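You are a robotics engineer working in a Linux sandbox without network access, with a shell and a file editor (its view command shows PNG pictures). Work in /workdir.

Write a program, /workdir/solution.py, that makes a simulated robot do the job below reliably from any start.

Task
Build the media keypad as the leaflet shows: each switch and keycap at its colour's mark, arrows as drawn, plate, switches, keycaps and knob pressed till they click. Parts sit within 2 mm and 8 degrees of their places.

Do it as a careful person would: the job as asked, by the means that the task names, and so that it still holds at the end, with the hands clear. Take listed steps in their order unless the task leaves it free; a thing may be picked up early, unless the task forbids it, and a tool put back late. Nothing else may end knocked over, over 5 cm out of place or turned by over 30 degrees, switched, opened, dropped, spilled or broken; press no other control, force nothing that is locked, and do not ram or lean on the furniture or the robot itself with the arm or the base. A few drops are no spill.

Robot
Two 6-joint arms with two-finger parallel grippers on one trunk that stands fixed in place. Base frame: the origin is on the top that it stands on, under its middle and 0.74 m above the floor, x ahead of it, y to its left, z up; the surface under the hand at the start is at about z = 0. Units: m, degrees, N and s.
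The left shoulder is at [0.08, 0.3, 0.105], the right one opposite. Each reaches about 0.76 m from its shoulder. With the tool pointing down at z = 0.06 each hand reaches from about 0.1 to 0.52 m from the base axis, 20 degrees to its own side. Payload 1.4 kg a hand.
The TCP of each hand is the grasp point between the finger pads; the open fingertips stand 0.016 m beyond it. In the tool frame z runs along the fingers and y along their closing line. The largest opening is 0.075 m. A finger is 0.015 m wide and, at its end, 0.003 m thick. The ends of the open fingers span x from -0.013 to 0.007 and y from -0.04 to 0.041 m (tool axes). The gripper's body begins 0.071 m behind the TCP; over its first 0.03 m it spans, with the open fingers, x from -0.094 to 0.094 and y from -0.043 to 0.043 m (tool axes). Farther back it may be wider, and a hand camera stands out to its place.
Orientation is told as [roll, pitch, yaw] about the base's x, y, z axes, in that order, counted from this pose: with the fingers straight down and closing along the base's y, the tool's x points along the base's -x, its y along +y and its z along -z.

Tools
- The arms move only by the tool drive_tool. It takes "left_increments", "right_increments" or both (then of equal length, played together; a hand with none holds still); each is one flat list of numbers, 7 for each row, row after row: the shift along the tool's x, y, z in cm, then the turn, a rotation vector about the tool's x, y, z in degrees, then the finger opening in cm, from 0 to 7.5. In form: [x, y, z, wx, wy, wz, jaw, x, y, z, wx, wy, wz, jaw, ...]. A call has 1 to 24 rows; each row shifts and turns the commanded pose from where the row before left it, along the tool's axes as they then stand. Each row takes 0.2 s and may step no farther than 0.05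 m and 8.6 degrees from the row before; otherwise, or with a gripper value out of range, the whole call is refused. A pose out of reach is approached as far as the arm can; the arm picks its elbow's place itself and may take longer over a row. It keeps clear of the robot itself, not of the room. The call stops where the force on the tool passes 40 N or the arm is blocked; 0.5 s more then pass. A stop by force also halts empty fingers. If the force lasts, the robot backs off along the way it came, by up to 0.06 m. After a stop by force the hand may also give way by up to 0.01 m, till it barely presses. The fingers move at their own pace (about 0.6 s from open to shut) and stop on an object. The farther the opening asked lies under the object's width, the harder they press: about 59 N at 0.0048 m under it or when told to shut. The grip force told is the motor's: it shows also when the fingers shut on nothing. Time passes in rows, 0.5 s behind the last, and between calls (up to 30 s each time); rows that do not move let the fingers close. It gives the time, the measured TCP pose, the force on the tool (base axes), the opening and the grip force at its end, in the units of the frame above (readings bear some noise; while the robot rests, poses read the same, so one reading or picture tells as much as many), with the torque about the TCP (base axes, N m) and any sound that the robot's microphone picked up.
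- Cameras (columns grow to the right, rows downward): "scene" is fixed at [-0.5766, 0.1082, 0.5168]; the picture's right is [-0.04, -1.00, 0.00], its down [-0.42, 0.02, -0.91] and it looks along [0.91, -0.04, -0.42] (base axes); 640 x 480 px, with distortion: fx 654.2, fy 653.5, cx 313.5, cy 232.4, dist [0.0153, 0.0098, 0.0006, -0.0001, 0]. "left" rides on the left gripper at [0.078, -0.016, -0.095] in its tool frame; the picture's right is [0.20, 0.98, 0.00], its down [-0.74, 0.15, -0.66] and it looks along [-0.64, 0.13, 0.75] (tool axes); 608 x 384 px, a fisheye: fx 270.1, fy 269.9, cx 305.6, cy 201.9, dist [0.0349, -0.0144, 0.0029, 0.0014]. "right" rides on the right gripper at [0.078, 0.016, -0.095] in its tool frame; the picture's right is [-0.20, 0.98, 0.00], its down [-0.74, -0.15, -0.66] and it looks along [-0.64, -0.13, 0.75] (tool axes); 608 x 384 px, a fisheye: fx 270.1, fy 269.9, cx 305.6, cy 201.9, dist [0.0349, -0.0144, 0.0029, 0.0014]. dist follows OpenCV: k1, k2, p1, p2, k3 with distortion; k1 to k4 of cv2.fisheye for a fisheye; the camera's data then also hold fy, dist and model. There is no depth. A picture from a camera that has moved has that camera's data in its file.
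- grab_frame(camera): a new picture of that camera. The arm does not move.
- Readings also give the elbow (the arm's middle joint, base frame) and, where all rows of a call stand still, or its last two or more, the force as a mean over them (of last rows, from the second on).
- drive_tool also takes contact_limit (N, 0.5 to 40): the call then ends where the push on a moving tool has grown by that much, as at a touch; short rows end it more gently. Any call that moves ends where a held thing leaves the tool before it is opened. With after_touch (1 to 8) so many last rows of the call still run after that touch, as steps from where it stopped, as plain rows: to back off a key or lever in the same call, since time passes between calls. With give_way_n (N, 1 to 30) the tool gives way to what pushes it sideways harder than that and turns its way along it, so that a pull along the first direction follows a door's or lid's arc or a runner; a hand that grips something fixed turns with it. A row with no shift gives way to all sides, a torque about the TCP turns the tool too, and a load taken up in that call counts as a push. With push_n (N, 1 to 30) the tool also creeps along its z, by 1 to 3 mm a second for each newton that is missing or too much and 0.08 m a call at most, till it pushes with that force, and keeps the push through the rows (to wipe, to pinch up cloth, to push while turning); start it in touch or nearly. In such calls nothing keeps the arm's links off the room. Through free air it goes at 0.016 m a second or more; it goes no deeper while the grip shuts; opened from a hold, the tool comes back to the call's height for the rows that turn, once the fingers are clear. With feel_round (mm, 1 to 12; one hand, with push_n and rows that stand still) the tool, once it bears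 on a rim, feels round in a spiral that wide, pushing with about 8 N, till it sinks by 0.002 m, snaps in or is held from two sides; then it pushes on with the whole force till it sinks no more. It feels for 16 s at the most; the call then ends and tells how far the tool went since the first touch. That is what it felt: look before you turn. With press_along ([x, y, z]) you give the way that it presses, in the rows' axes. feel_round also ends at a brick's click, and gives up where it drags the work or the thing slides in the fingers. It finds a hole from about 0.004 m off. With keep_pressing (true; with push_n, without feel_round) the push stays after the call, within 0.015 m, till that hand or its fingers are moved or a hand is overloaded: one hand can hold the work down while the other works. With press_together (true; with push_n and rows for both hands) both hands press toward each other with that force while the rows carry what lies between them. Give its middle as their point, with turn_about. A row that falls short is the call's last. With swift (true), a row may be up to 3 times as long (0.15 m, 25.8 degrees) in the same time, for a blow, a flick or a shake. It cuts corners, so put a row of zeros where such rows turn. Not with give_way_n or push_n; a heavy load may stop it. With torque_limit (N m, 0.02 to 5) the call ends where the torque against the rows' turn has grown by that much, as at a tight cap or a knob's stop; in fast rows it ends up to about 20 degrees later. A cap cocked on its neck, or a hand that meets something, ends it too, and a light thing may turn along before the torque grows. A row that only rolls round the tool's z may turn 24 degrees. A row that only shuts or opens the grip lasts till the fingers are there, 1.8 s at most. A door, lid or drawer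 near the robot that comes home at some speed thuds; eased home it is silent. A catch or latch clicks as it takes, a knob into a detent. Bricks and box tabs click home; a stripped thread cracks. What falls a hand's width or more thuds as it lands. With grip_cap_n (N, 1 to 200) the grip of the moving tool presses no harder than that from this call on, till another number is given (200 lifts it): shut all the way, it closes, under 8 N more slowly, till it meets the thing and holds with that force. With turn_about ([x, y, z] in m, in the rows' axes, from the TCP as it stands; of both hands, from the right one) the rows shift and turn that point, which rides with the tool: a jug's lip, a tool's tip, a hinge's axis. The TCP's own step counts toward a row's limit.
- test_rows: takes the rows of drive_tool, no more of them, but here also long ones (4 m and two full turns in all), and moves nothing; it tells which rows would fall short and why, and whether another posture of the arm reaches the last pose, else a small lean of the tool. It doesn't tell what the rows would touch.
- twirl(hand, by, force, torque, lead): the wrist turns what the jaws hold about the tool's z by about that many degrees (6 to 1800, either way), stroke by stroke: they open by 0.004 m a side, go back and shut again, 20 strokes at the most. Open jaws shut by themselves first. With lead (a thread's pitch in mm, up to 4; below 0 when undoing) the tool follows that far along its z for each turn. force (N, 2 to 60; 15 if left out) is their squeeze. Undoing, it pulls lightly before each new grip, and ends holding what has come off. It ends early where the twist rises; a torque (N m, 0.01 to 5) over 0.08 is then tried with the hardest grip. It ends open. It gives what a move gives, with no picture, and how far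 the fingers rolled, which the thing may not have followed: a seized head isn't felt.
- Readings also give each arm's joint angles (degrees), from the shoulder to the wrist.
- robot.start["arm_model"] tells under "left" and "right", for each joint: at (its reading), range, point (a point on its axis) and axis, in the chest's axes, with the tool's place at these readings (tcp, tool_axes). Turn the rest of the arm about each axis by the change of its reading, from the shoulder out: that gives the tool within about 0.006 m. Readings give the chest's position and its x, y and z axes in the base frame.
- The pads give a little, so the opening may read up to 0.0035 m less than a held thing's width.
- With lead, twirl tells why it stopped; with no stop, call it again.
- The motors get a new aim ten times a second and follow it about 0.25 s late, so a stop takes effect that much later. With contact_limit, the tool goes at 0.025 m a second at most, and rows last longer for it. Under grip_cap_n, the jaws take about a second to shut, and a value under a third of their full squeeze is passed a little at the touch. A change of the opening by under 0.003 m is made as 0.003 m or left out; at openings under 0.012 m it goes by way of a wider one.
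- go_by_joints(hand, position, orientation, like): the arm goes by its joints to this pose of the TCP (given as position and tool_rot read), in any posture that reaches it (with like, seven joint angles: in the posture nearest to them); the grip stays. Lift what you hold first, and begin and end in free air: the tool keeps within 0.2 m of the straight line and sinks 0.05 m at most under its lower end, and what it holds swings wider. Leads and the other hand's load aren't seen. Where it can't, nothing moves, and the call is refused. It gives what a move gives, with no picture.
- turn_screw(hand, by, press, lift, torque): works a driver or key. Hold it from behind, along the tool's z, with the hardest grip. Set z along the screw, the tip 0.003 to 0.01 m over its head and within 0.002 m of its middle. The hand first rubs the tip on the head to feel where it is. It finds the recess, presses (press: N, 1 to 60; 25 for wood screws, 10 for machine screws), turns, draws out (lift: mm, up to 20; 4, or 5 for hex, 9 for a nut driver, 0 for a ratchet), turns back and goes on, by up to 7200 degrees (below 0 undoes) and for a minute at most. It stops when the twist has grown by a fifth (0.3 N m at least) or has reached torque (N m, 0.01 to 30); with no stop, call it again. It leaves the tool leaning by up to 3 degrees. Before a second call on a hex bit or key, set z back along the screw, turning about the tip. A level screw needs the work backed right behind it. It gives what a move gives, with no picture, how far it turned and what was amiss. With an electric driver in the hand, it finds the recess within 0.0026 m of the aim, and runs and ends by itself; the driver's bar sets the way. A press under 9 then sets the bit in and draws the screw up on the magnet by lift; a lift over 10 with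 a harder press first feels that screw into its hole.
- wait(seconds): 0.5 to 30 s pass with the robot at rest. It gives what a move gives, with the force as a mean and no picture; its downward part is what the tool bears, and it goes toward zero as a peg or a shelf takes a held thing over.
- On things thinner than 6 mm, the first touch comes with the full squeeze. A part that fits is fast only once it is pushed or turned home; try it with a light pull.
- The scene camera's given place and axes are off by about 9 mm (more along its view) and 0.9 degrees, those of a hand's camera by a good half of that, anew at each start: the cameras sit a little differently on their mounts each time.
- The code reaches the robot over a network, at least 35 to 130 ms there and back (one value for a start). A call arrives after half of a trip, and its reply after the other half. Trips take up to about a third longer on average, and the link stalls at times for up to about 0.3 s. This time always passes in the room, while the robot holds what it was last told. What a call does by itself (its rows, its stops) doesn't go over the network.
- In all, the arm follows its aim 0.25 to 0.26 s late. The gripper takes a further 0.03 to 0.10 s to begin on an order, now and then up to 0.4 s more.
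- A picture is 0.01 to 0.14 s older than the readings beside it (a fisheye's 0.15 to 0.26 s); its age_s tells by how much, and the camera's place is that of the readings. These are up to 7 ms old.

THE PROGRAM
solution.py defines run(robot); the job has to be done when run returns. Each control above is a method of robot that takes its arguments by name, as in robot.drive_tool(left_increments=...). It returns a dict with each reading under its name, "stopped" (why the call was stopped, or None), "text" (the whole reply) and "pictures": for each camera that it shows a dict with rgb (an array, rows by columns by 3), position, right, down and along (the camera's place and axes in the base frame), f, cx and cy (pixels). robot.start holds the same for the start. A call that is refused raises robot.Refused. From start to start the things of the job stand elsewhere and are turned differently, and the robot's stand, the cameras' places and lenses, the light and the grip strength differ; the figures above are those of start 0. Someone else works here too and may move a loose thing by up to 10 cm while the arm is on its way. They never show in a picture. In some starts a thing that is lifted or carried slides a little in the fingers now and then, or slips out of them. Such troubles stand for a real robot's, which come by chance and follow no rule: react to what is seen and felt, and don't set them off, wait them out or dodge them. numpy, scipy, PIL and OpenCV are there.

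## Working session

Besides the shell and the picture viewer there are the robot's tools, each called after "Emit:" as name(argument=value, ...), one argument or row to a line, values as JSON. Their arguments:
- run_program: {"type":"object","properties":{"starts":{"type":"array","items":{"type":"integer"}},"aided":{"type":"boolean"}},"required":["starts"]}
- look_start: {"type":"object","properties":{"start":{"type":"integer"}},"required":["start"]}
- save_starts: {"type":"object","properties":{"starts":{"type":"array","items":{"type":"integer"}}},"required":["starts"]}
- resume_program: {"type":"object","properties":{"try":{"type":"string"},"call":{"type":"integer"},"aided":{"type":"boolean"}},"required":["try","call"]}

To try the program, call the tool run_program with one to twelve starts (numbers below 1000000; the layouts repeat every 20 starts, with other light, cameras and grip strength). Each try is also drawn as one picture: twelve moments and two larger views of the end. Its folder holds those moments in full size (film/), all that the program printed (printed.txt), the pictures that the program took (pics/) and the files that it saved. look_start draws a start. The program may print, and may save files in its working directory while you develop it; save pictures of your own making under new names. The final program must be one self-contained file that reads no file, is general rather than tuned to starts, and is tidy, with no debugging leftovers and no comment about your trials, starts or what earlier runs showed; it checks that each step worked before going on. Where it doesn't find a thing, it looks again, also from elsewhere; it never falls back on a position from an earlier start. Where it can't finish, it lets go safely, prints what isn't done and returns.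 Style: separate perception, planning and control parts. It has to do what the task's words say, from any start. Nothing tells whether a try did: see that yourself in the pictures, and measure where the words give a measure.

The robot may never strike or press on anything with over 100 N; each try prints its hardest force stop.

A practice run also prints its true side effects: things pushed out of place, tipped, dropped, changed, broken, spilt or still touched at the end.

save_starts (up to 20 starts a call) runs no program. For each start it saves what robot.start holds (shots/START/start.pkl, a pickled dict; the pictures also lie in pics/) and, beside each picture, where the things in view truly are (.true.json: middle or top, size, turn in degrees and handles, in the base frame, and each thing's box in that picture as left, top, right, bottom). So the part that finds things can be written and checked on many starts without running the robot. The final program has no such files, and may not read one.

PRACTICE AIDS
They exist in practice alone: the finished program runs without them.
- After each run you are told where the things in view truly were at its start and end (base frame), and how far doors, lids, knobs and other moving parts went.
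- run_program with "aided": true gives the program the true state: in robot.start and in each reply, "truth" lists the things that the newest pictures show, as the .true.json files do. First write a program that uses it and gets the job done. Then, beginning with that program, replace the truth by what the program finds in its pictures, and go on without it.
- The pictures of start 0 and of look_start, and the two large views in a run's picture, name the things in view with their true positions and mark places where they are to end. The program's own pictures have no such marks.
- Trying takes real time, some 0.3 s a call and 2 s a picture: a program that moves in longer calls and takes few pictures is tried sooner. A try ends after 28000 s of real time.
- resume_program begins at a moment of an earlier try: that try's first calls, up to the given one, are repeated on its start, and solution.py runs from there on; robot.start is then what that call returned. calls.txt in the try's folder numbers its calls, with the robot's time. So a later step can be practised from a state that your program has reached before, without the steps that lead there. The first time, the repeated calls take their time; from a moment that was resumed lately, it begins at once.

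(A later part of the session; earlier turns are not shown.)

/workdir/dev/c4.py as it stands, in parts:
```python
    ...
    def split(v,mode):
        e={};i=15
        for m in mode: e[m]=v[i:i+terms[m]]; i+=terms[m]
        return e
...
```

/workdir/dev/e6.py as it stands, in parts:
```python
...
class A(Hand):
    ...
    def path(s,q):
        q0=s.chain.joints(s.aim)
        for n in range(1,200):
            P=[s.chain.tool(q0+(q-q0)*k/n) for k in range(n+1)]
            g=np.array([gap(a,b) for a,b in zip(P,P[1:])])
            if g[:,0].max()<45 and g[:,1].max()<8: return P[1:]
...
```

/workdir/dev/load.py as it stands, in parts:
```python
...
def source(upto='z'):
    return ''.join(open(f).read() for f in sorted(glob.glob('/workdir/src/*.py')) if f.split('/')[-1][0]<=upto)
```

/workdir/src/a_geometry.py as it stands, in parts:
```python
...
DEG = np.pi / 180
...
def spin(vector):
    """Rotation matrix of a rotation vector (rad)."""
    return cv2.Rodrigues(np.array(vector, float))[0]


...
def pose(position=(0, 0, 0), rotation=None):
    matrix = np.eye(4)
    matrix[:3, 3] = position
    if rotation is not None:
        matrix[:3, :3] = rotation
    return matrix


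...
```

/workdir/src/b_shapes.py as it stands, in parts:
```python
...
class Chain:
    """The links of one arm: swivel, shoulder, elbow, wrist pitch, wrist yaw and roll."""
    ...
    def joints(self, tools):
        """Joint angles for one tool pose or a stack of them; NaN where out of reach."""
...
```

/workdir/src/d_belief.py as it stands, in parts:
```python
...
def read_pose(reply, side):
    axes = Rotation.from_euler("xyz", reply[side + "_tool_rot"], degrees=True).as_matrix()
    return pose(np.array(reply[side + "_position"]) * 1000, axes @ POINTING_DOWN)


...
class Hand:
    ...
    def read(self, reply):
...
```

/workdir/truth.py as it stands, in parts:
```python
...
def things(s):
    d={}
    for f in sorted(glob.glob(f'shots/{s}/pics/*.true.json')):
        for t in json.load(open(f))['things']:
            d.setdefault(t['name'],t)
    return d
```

```bash
cd /workdir; cat dev/hooks.py dev/build.py dev/load.py dev/replay.py dev/dbg.py dev/e7.py dev/vw.py; ls runs/009_start21; cat runs/009_start21/calls.txt | head -40
```

```text
import pickle as _pk, time as _time
np.set_printoptions(suppress=True,linewidth=200,precision=2)
TRUTH={}
class Recorder:
    def __init__(s,robot):
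        s.robot=robot; s.start=robot.start; s.Refused=robot.Refused; s.log=[('start',{},s.strip(robot.start))]; s.now=0
        TRUTH.update({t['name']:t for t in robot.start.get('truth') or []})
    def strip(s,d):
        d=dict(d)
        if d.get('pictures'): d['pictures']={c:{**p,'rgb':cv2.imencode('.png',p['rgb'])[1]} for c,p in d['pictures'].items()}
        return d
    def __getattr__(s,name):
        def call(**kw):
            d=getattr(s.robot,name)(**kw); s.log.append((name,kw,s.strip(d))); s.now=d.get('time',s.now); return d
        return call
    def save(s):
        if not getattr(s.robot,'offline',False): _pk.dump(s.log,open('rec.pkl','wb'))
REC=[None]
def note(*a):
    r=REC[0]; print('[%d %.0f]'%(len(r.log)-1,r.now) if r else '',*[round(float(x),2) if isinstance(x,(float,np.floating)) else x for x in a])
def note_reply(arm,d):
    extra=[l for l in d['text'].split('\n') if l.strip() and not l.startswith(('time','left_','right_','chest','left joints','right joints','truth','No picture'))]
    if extra or d['stopped']: note('TEXT',d['stopped'],' | '.join(extra)[:330])
def note_picture(arm,d):
    TRUTH.update({t['name']:t for t in d.get('truth') or []})
def run(robot):
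    import traceback
    REC[0]=r=Recorder(robot); t0=_time.process_time()
    try: main(r)
    except Exception:
        if getattr(robot,'offline',False): raise
        print(traceback.format_exc())
    finally: r.save(); print('cpu',round(_time.process_time()-t0))
import sys
from load import *
s=source().replace('def run(robot)','def main(robot)')+open('/workdir/dev/hooks.py').read()
if len(sys.argv)>1: s+=open(sys.argv[1]).read()
open('/workdir/solution.py','w').write(s)
import glob,sys
def source(upto='z'):
    return ''.join(open(f).read() for f in sorted(glob.glob('/workdir/src/*.py')) if f.split('/')[-1][0]<=upto)
from load import *; exec(source('d')); exec(open('dbg.py').read())
import time
HEIGHT={'keypad case':24,'circuit board':20,'switch plate':5,'volume knob':16}
def shape(n):
    return {'keypad case':case_shape,'circuit board':board_shape,'switch plate':plate_shape,'volume knob':knob_shape}.get(n,lambda:(switch_shape if 'switch' in n else keycap_shape)(n.split()[0]))()
RESULT={};LOOSE=False
def replay(path,verbose=False):
    L=pickle.load(open(path,'rb')); B=Belief(); hands={}; parts={}; out=[]
    for k,e in enumerate(L):
        if 'side' not in e: continue
        s=e['side']
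        if e['tag']=='grip' or (e['tag'] in('jaw','small') and k%4): continue
        if s not in hands: hands[s]=Hand(B,s,{**e['read'],'pictures':{s:e['pic']}})
        h=hands[s]; h.read(e['read']); v=View(e['pic'])
        cam=lambda:h.riding(h.seat,h.seat_block)
        def learn(f,guess,jac,floor):
            soft=np.linalg.inv(np.eye(6)+f.information@floor)
            B.learn(jac,soft@f.information,soft@(f.gradient+f.information@twist_between(guess,f.pose)))
        guess,jac=relative(cam(),(h.pose,h.jacobian())); C=B.doubt(jac)
        f=Fit(v,h.fingers,guess,C+spread(.1,.05),start=hunt(v,h.fingers,guess,C))
        if f.support>.6: learn(f,guess,jac,spread(.1,.05))
        for t in e['truth'] or []:
            n=t['name']
            if not(n in HEIGHT or n.split()[0] in COLOURS): continue
            c=np.array(t['centre'])*1000
            if n not in parts or np.linalg.norm(parts[n].c-c)>2:
                if t['tilt']>12: continue
                p=parts.get(n) or Part(B,n,shape(n)); parts[n]=p; p.c=c; hh=HEIGHT.get(n,18.6 if 'switch' in n else 12)
                on=abs(c[2]-hh/2)<.8 and t['tilt']==0
                z=0 if on else c[2]-hh/2
                if 'plate' in n and t['tilt']==0 and abs(z-14)<1: z,on=14,True
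                if 'board' in n: z,on=z+1,False
                if LOOSE and 'plate' not in n: on=False
                p.put(shift(c[0],c[1],z)@turn(Z,t['yaw']),spread([.4,.4,.1 if on else 1.5],[.2 if t['tilt']==0 else t['tilt']]*2+[.5]))
        fits=[]
        for n,p in sorted(parts.items(),key=lambda x:(x[0] not in HEIGHT or 'knob' in x[0],np.linalg.norm(x[1].pose[:3,3]-h.camera[:3,3]))):
            guess,jac=relative(cam(),p.located()); C=B.doubt(jac); d=np.linalg.norm(guess[:3,3]); big=p.solids[0].radius>50
            if d>(400 if big else 260) or not v.shows(v.project(guess[:3,3]),-40 if big else 8): continue
            others=[(h.fingers,inverse(h.seat))]+[(o.solids,inverse(h.camera)@o.pose) for o in parts.values() if o is not p and np.linalg.norm(o.pose[:3,3]-p.pose[:3,3])<120]
            floor=spread(.15,.1) if big else spread(.3,1)
            t0=time.time(); f=Fit(v,p.solids,guess,C+floor,others,hunt(v,p.solids,guess,C,others))
            if f.length==0: continue
            dv=twist_between(guess,f.pose); m=dv@np.linalg.solve(C+floor,dv)
            ok=f.support>.6 and m<40 and f.length>(150 if big else 40)
            if ok: learn(f,guess,jac,floor)
            if verbose: print(k,n,'d%.0f len%.0f sup%.2f m%.1f t%.2f'%(d,f.length,f.support,m,time.time()-t0),ok)
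            if ok: out.append(dict(path=path,k=k,name=n,view=v,pose=f.pose,guess=guess,cov=C,others=others,support=f.support,d=d,m=m,fit=f))
    if 'circuit board' in parts: RESULT[path]=parts['circuit board'].pose[2]
    return out,hands,parts
if __name__=='__main__':
    ALL=[]
    for r in('006_start18','006_start13','004_start5','004_start14','004_start10'):
        t0=time.time(); out,hands,parts=replay(f'../runs/{r}/log.pkl'); ALL+=out
        print(r,len(out),round(time.time()-t0),{s:h.errors for s,h in hands.items()})
    for n in sorted({o['name'] for o in ALL}):
        O=[o for o in ALL if o['name']==n]; print(n,len(O),np.median([o['support'] for o in O]).round(2),np.median([o['m'] for o in O]).round(1))
    for o in ALL: o['fit']=None
    pickle.dump(ALL,open('obs.pkl','wb'))
import pickle
np.set_printoptions(suppress=True,linewidth=200,precision=2)
def show(view,fits,s=3,box=None,gamma=0.7,flip=True):
    im=(255*np.clip(view.rgb[:,:,::-1]/220.,0,1)**gamma).astype(np.uint8)
    if box is None: box=(0,0,608,384)
    im=np.pad(im,((200,200),(200,200),(0,0)))[box[1]+200:box[3]+200,box[0]+200:box[2]+200]
    im=cv2.resize(im,None,fx=s,fy=s,interpolation=cv2.INTER_CUBIC)
    for f in fits:
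        if len(f.outline)<6: continue
        px=f.outline.place(f.pose)[0]
        ag=getattr(f,'agrees',np.ones(len(px),bool))
        for p,a in zip(((px-box[:2]+.5)*s-.5),ag):
            cv2.circle(im,tuple(np.round(p*16).astype(int)),16,(0,255,0) if a else (0,0,255),-1,cv2.LINE_AA,4)
    return im[::-1,::-1].copy() if flip else im
def tile(ims,out,cols):
    h=max(i.shape[0] for i in ims); w=max(i.shape[1] for i in ims)
    ims=[np.pad(i,((0,h-i.shape[0]),(0,w-i.shape[1]),(0,0))) for i in ims]
    while len(ims)%cols: ims.append(np.zeros_like(ims[0]))
    cv2.imwrite(out,np.vstack([np.hstack(ims[i:i+cols]) for i in range(0,len(ims),cols)]))
def rep_cam(p):
    U,_,V=np.linalg.svd(np.array([p['right'],p['down'],p['along']]).T); return pose(np.array(p['position'])*1000,U@V)
def rep_tool(r,s):
    return pose(np.array(r[s+'_position'])*1000,Rotation.from_euler('xyz',r[s+'_tool_rot'],degrees=True).as_matrix()@np.diag([-1.,1,-1]))
def main(robot):
    B=Belief(); arms=[Arm(robot,B,s) for s in('left','right')]
    for a in arms:
        for q in [(-15,0,95,84,90,0),(-60,0,95,84,90,0),(-35,12,70,73,90,0),(5,12,70,73,90,0),(40,12,70,73,90,0),(25,0,95,84,90,0),(55,0,95,84,90,0),(55,0,95,84,90,-70)]:
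            a.drive(a.sweep([np.array(q,float)])); a.drive([a.aim]); a.picture()
        a.drive(a.sweep([np.array((-20,-10,110,78,90,0.))]))
import sys
from replay import *
import replay as RP
RP.G.update({k:v for k,v in pickle.load(open('G.pkl','rb')).items() if k in RP.G})
ALL=pickle.load(open('obs.pkl','rb')); ims=[]
for pat,n,half,s in eval(sys.argv[1]):
    O=sorted([o for o in ALL if pat in o['name']],key=lambda o:o['d'])[:n]
    for o in O:
        f=Fit(o['view'],shape(o['name']),o['pose'],spread(.1,.1),o['others'],reaches=(1.5,)); u,v=o['view'].project(apply(o['pose'],[0,0,8])).astype(int)
        ims.append(show(o['view'],[f],s,(u-half[0],v-half[1],u+half[0],v+half[1])))
tile(ims,'../v/a.png',int(sys.argv[2]))
calls.txt
film
film.png
pics
printed.txt
solution.py
1 1.4 s drive_tool
2 2.2 s drive_tool
3 2.3 s grab_frame
4 4.3 s drive_tool
5 5.1 s drive_tool
6 5.2 s grab_frame
7 7.2 s drive_tool
8 8.0 s drive_tool
9 8.1 s grab_frame
10 10.1 s drive_tool
11 10.9 s drive_tool
12 11.0 s grab_frame
13 12.8 s drive_tool
14 13.6 s drive_tool
15 13.7 s grab_frame
16 15.3 s drive_tool
17 16.1 s drive_tool
18 16.2 s grab_frame
19 17.8 s drive_tool
20 18.6 s drive_tool
21 18.7 s grab_frame
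22 21.4 s drive_tool
23 22.1 s drive_tool
24 22.2 s grab_frame
25 26.9 s drive_tool
26 28.2 s drive_tool
27 29.0 s drive_tool
28 29.1 s grab_frame
29 30.4 s drive_tool
30 31.2 s drive_tool
31 31.3 s grab_frame
32 32.5 s drive_tool
33 33.4 s drive_tool
34 33.4 s grab_frame
35 34.2 s drive_tool
36 35.0 s drive_tool
37 35.1 s grab_frame
38 36.0 s drive_tool
39 36.8 s drive_tool
40 36.8 s grab_frame
```

```bash
cd /workdir; ls runs/009_start21/film runs/009_start21/pics shots/1 shots/1/pics; cat truth.py; cat runs/009_start21/printed.txt | head -40
```

```text
runs/009_start21/film:
00_0s.png
01_5s.png
02_11s.png
03_11s.png
04_16s.png
05_21s.png
06_27s.png
07_33s.png
08_38s.png
09_38s.png
10_43s.png
11_43s.png

runs/009_start21/pics:
000_left.json
000_left.png
000_right.json
000_right.png
000_scene.json
000_scene.png
003_left.json
003_left.png
007_left.json
007_left.png
010_left.json
010_left.png
014_left.json
014_left.png
017_left.json
017_left.png
021_left.json
021_left.png
024_left.json
024_left.png
028_left.json
028_left.png
033_right.json
033_right.png
036_right.json
036_right.png
040_right.json
040_right.png
043_right.json
043_right.png
046_right.json
046_right.png
050_right.json
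050_right.png
053_right.json
053_right.png
056_right.json
056_right.png

shots/1:
pics
start.pkl

shots/1/pics:
000_left.json
000_left.png
000_left.true.json
000_right.json
000_right.png
000_right.true.json
000_scene.json
000_scene.png
000_scene.true.json
import json,glob
def things(s):
    d={}
    for f in sorted(glob.glob(f'shots/{s}/pics/*.true.json')):
        for t in json.load(open(f))['things']:
            d.setdefault(t['name'],t)
    return d
[29 30] TEXT stopped in row 4 (right hand): the arm was blocked; the commanded pose is now the measured one the right forearm leant on something, up to 16 N | stops so far: 1 | stopped in row 4 (right hand): the arm was blocked; the commanded pose is now the measured one
[30 31] TEXT None stops so far: 1
[32 32] TEXT stopped in row 4 (right hand): the arm was blocked (forearm on something outside); the commanded pose is now the measured one the right forearm leant on something, up to 45 N | hardest press of base, trunk or arm so far: 41 N | stops so far: 2 | stopped in row 4 (right hand): the arm was blocked (forearm on something outside); the commanded pose is now the measured one
[33 33] TEXT None hardest press of base, trunk or arm so far: 41 N | stops so far: 2
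[35 34] TEXT None right hand out of reach, approached as far as the arm can: row 1 (row 1: joint 4 at its end (1 is at the shoulder); short by 0.029 m and 6.0 degrees) | hardest press of base, trunk or arm so far: 41 N | stops so far: 2
[36 35] TEXT None hardest press of base, trunk or arm so far: 41 N | stops so far: 2
[38 36] TEXT None right hand out of reach, approached as far as the arm can: row 1 (row 1: joint 4 at its end (1 is at the shoulder); short by 0.025 m and 6.0 degrees) | hardest press of base, trunk or arm so far: 41 N | stops so far: 2
[39 37] TEXT None hardest press of base, trunk or arm so far: 41 N | stops so far: 2
[41 38] TEXT None right hand out of reach, approached as far as the arm can: row 1 (row 1: joint 4 at its end (1 is at the shoulder); short by 0.027 m and 7.0 degrees) | hardest press of base, trunk or arm so far: 41 N | stops so far: 2
[42 38] TEXT None hardest press of base, trunk or arm so far: 41 N | stops so far: 2
[44 39] TEXT None right hand out of reach, approached as far as the arm can: row 1 (row 1: joint 4 at its end (1 is at the shoulder); short by 0.027 m and 7.0 degrees) | hardest press of base, trunk or arm so far: 41 N | stops so far: 2
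[45 40] TEXT None hardest press of base, trunk or arm so far: 41 N | stops so far: 2
[47 41] TEXT None right hand out of reach, approached as far as the arm can: row 1 (row 1: joint 4 at its end (1 is at the shoulder); short by 0.012 m and 7.0 degrees) | hardest press of base, trunk or arm so far: 41 N | stops so far: 2
[48 42] TEXT None hardest press of base, trunk or arm so far: 41 N | stops so far: 2
[50 43] TEXT None right hand out of reach, approached as far as the arm can: row 1 (row 1: joint 4 at its end (1 is at the shoulder); short by 0.021 m and 4.0 degrees) | hardest press of base, trunk or arm so far: 41 N | stops so far: 2
cpu 0
```

View /workdir/runs/009_start21/film.png

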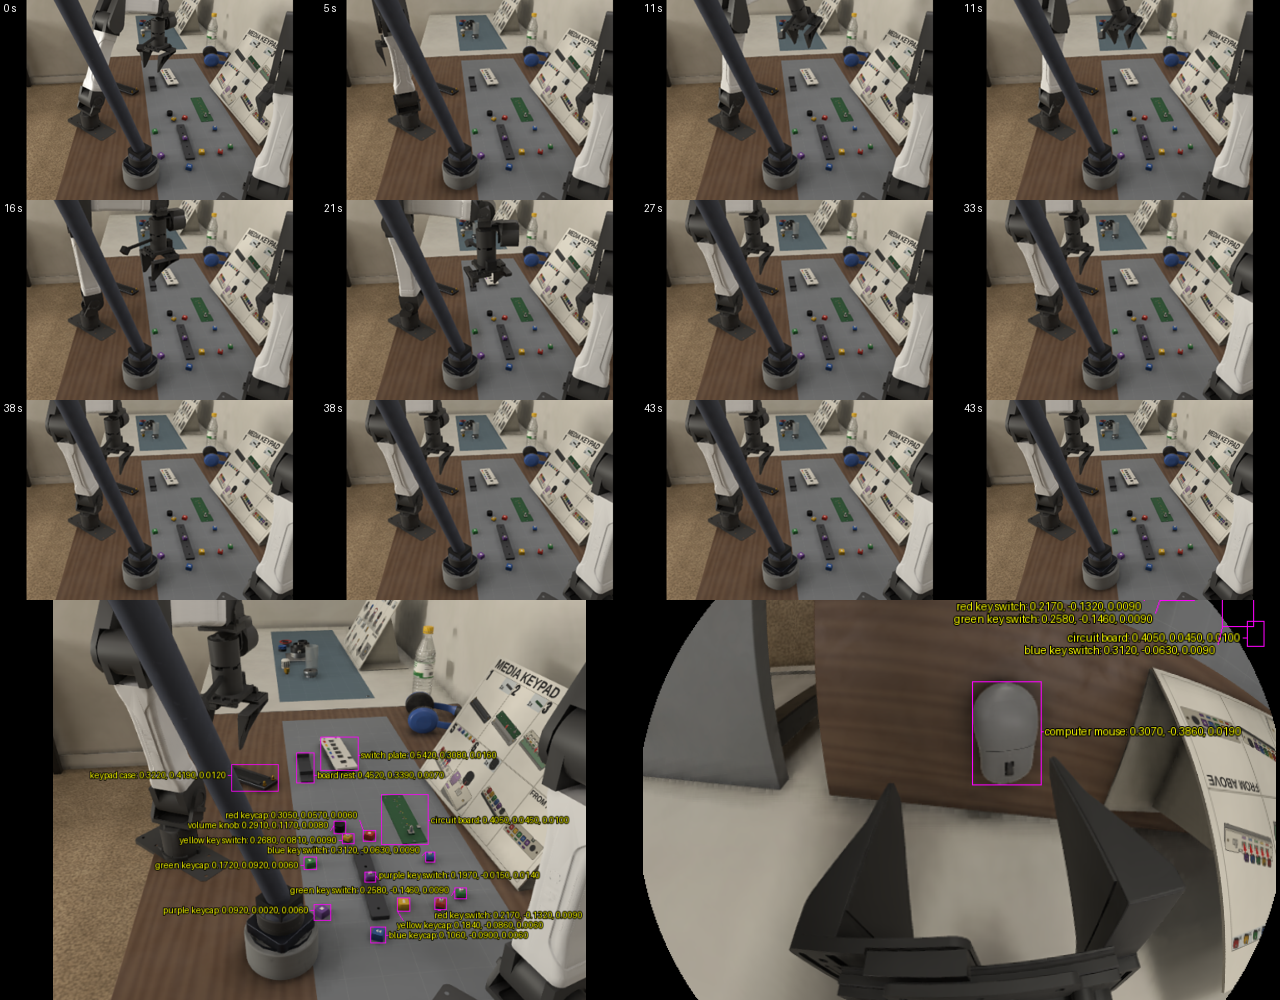

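```bash
cd /workdir; cat > dev/t4.py <<'E'
import sys,pickle,numpy as np,cv2
sys.path.insert(0,'/workdir')
from truth import things
ims=[]
for s in range(20):
    T=things(s); d=pickle.load(open(f'shots/{s}/start.pkl','rb'))
    sc=d['pictures']['scene']
    oth={n:(np.round(np.array(t['centre'])*1000).astype(int).tolist(),round(t['yaw'])) for n,t in T.items() if not any(k in n for k in('key','switch','knob','board'))}
    print(s,'cam',np.round(sc['position'],2),'L',d['left_position'],'R',d['right_position'],oth)
    im=cv2.resize(sc['rgb'][:,:,::-1],(400,300),interpolation=cv2.INTER_AREA).copy(); cv2.putText(im,str(s),(5,25),0,.8,(0,255,255),2); ims.append(im)
cv2.imwrite('v/a.png',np.vstack([np.hstack(ims[i:i+4]) for i in range(0,20,4)]))
E
python dev/t4.py
```

```text
0 cam [-0.58  0.11  0.52] L [0.3973, 0.2956, 0.1204] R [0.3067, -0.2965, 0.1249] {'computer mouse': ([272, -421, 19], -120)}
1 cam [-0.36 -0.21  0.67] L [0.3958, 0.2958, 0.1203] R [0.2983, -0.2429, 0.1265] {'computer mouse': ([307, -386, 19], -120)}
2 cam [-0.4  -0.12  0.63] L [0.3953, 0.2964, 0.1201] R [0.3056, -0.2964, 0.1257] {'plate rest': ([504, 280, 7], -135), 'computer mouse': ([272, -421, 19], -120)}
3 cam [-0.27 -0.14  0.79] L [0.3971, 0.2965, 0.1098] R [0.3054, -0.2969, 0.1256] {'computer mouse': ([307, -386, 19], -120)}
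4 cam [ 0.1  -0.48  0.87] L [0.3948, 0.2965, 0.1152] R [0.3974, -0.2961, 0.1206] {'plate rest': ([358, 474, 7], -76), 'leaflet': ([626, 204, 133], -88)}
5 cam [0.03 0.15 1.04] L [0.3956, 0.2956, 0.115] R [0.3978, -0.2957, 0.1205] {'headphones': ([630, 284, 37], -102), 'plate rest': ([378, 53, 7], -102)}
6 cam [0.01 0.25 0.95] L [0.3983, 0.296, 0.114] R [0.2975, -0.2432, 0.1272] {'plate rest': ([514, 241, 7], -99)}
7 cam [-0.28 -0.55  0.52] L [0.3965, 0.2957, 0.116] R [0.3977, -0.2956, 0.1211] {'plate rest': ([371, 341, 7], -69), 'leaflet': ([600, 315, 133], -84)}
8 cam [-0.06 -0.96  0.4 ] L [0.3984, 0.2956, 0.1165] R [0.3952, -0.2959, 0.1226] {'headphones': ([630, 284, 37], -102)}
9 cam [-0.47 -0.    0.64] L [0.3991, 0.2956, 0.1428] R [0.3091, -0.2966, 0.1818] {'plate rest': ([478, 179, 7], -128)}
10 cam [-0.06  0.17  1.  ] L [0.3949, 0.2961, 0.1156] R [0.3978, -0.2962, 0.121] {'plate rest': ([344, 234, 7], -92)}
11 cam [-0.31  0.15  0.76] L [0.3936, 0.2958, 0.1166] R [0.3876, -0.2201, 0.1216] {'computer mouse': ([307, -386, 19], -120)}
12 cam [-0.72 -0.01  0.91] L [0.3984, 0.2962, 0.1201] R [0.3062, -0.296, 0.1254] {'computer mouse': ([307, -386, 19], -120), 'plate rest': ([537, 278, 7], -152)}
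13 cam [-0.17 -0.05  0.85] L [0.3977, 0.296, 0.1061] R [0.3864, -0.2208, 0.1218] {'plate rest': ([530, 216, 7], -111), 'computer mouse': ([307, -386, 19], -120), 'leaflet': ([641, -15, 133], -135)}
14 cam [-0.05  0.04  1.02] L [0.3972, 0.297, 0.1216] R [0.3975, -0.296, 0.1206] {'plate rest': ([308, 268, 7], -79)}
15 cam [ 0.73 -1.28  0.48] L [0.3051, 0.2965, 0.1281] R [0.3979, -0.2963, 0.1205] {'headphones': ([245, 434, 37], -57)}
16 cam [-0.53  0.25  0.53] L [0.3958, 0.2956, 0.1202] R [0.3061, -0.296, 0.1257] {'computer mouse': ([272, -421, 19], -120)}
17 cam [-0.03 -0.07  0.98] L [0.3976, 0.2953, 0.1295] R [0.3986, -0.296, 0.1273] {'plate rest': ([362, 341, 7], -62), 'leaflet': ([579, 194, 133], -93)}
18 cam [-0.27 -0.33  0.81] L [0.3977, 0.2958, 0.1145] R [0.3977, -0.2961, 0.1204] {'leaflet': ([611, 258, 133], -90), 'plate rest': ([339, 474, 7], -91)}
19 cam [ 0.79 -0.9   0.42] L [0.388, 0.2202, 0.1049] R [0.3977, -0.2958, 0.1206] {'headphones': ([245, 363, 37], -57)}
```

View /workdir/v/a.png

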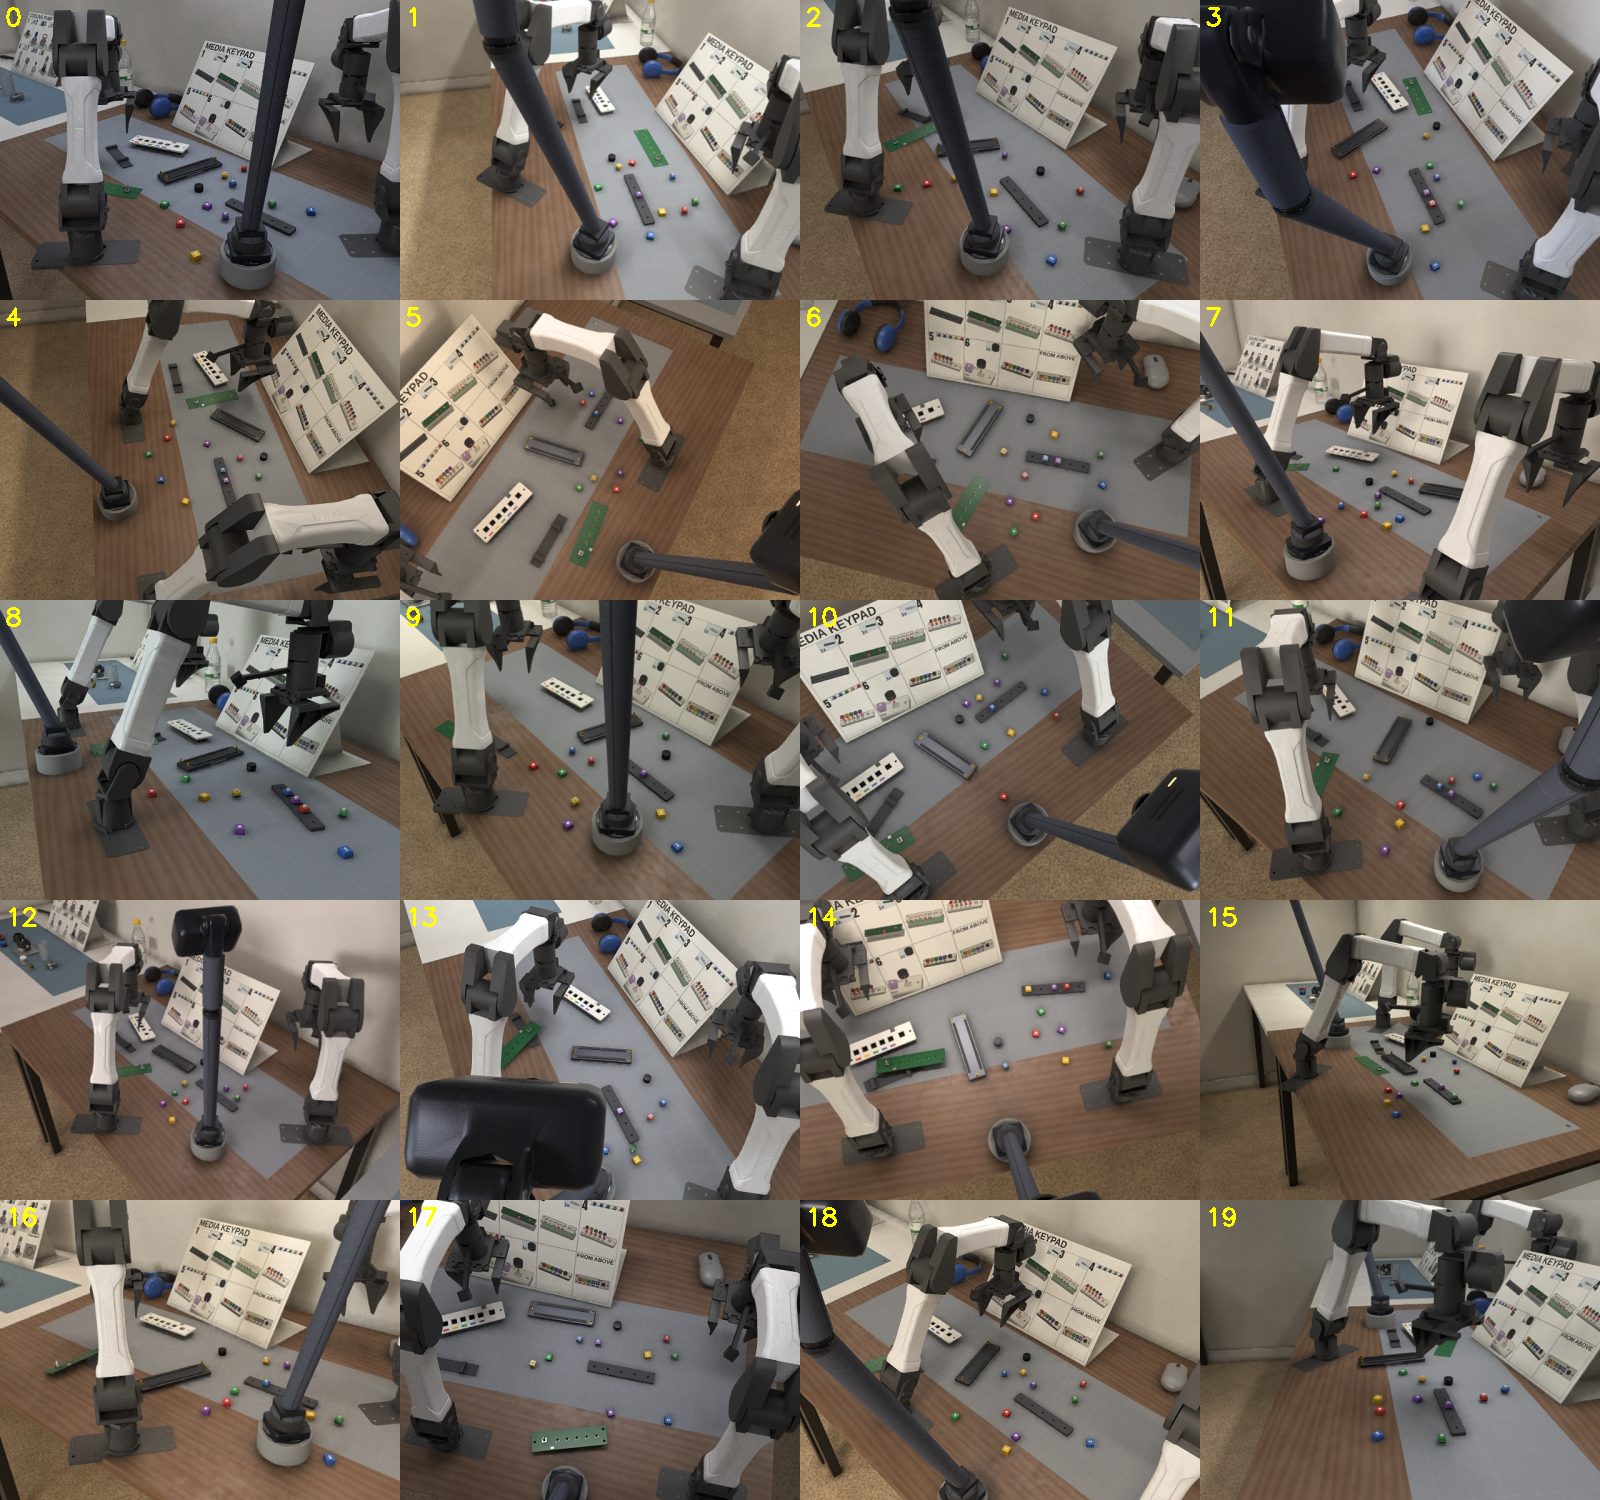

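```bash
cd /workdir
cd dev; cat > t5.py <<'E'
from load import *; exec(source('d')); exec(open('dbg.py').read())
for r in(25,28,34):
    L=pickle.load(open(f'../runs/009_start{r}/rec.pkl','rb'))
    aim={s:read_pose(L[0][2],s) for s in('left','right')}; last={s:Chain(s).joints(aim[s]) for s in aim}
    for name,kw,d in L[1:]:
        if name!='drive_tool': continue
        s=list(kw)[0].split('_')[0]; rows=np.reshape(kw[s+'_increments'],(-1,7))
        for w in rows: aim[s]=aim[s]@pose(w[:3]*10,spin(w[3:6]*DEG))
        c=Chain(s); q=c.joints(read_pose(d,s))
        if len(rows)==1 and r!=34:
            print(r,s[0],c.joints(aim[s]).round(1),'aim-read',c.joints(aim[s])-q,'moved',(q-last[s]).round(0)); last[s]=q
E
python t5.py; cat e5.py | head -30
```

```text
def run(robot):
    A={s:Arm(robot,s) for s in('left','right')}; REC=[]
    goal={'left':([300,120,60],[0,0,-30]),'right':([300,-380,60],[0,0,40])}
    for s,a in A.items():
        p,r=goal[s]; d=robot.go_by_joints(hand=s,position=[x/1000 for x in p],orientation=r); a.upd(d); a.cp=np.array(p,float); a.cR=rot(r); a.q0=ik(a.cp,a.cR,s)
    def play(qs):
        kw={}
        for s,a in A.items():
            rows=[]
            for q in qs[s]:
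                T=fk(q,s); rows+=a.rows(T[:3,3],T[:3,:3],n=1)
            kw[s+'_increments']=[float(v) for r in rows for v in r]
        d=robot.drive_tool(**kw)
        for a in A.values(): a.upd(d)
        return d
    rng=np.random.default_rng(0); lag=np.array([.25,.7,.6,.35,.35,.45]); dr=np.array([1,1,1,-1,1,1.])
    try:
        for name,mask in(('all',np.ones(6)),('wrist',np.array([0,0,0,1,1,1.])),('j1',np.array([1,0,0,0,0,0.])),('j2',np.array([0,1,0,0,0,0.]))):
          for prof,(amp,shape) in enumerate(((0.6,[1,1,0]),(1.2,[1,1,0]),(1.2,[1,1,.5,0]),(1.2,[1,1,.3,.1,0,0]),(0.3,[1,1,0]))):
            for i in range(8):
                qs={}; G={}; B={}
                for s,a in A.items():
                    qm=ik(a.p,a.R,s); g=np.where(mask>0,a.q0+rng.uniform(-.3,.3,6),qm); G[s]=g; B[s]=qm
                    qs[s]=[g+mask*dr*(lag-k*(2*lag+amp)) for k in shape]
                d=play(qs)
                for s,a in A.items(): REC.append((name,prof,s,G[s],ik(a.p,a.R,s),B[s],'land'))
                if i%2:
                    B={s:ik(a.p,a.R,s) for s,a in A.items()}; play({s:[B[s]] for s in A})
                    for s,a in A.items(): REC.append((name,prof,s,B[s],ik(a.p,a.R,s),B[s],'relax'))
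    finally: pickle.dump(REC,open('log.pkl','wb'))Traceback (most recent call last):
  File "/workdir/dev/t5.py", line 3, in <module>
    L=pickle.load(open(f'../runs/009_start{r}/rec.pkl','rb'))
                  ~~~~^^^^^^^^^^^^^^^^^^^^^^^^^^^^^^^^^^^^^^
FileNotFoundError: [Errno 2] No such file or directory: '../runs/009_start25/rec.pkl'
```

```bash
cd /workdir; ls runs/009_start25 runs/008_start7 runs/007_start14 runs/004_start5; find . -name rec.pkl; cat runs/009_start25/printed.txt; tail -20 runs/009_start25/solution.py
```

```text
runs/004_start5:
calls.txt
film
film.png
log.pkl
pics
printed.txt
solution.py

runs/007_start14:
calls.txt
film
film.png
log.pkl
pics
printed.txt
solution.py

runs/008_start7:
calls.txt
film
film.png
log.pkl
pics
printed.txt
solution.py

runs/009_start25:
calls.txt
film
film.png
pics
printed.txt
solution.py
cpu 0
    r=REC[0]; print('[%d %.0f]'%(len(r.log)-1,r.now) if r else '',*[round(float(x),2) if isinstance(x,(float,np.floating)) else x for x in a])
def note_reply(arm,d):
    extra=[l for l in d['text'].split('\n') if l.strip() and not l.startswith(('time','left_','right_','chest','left joints','right joints','truth','No picture'))]
    if extra or d['stopped']: note('TEXT',d['stopped'],' | '.join(extra)[:330])
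def note_picture(arm,d):
    TRUTH.update({t['name']:t for t in d.get('truth') or []})
def run(robot):
    import traceback
    REC[0]=r=Recorder(robot); t0=_time.process_time()
    try: main(r)
    except Exception:
        if getattr(robot,'offline',False): raise
        print(traceback.format_exc())
    finally: r.save(); print('cpu',round(_time.process_time()-t0))
def main(robot):
    B=Belief(); arms=[Arm(robot,B,s) for s in('left','right')]
    for a in arms:
        for q in [(-15,0,95,84,90,0),(-60,0,95,84,90,0),(-35,12,70,73,90,0),(5,12,70,73,90,0),(40,12,70,73,90,0),(25,0,95,84,90,0),(55,0,95,84,90,0),(55,0,95,84,90,-70)]:
            a.drive(a.sweep([np.array(q,float)])); a.drive([a.aim]); a.picture()
        a.drive(a.sweep([np.array((-20,-10,110,78,90,0.))]))
```

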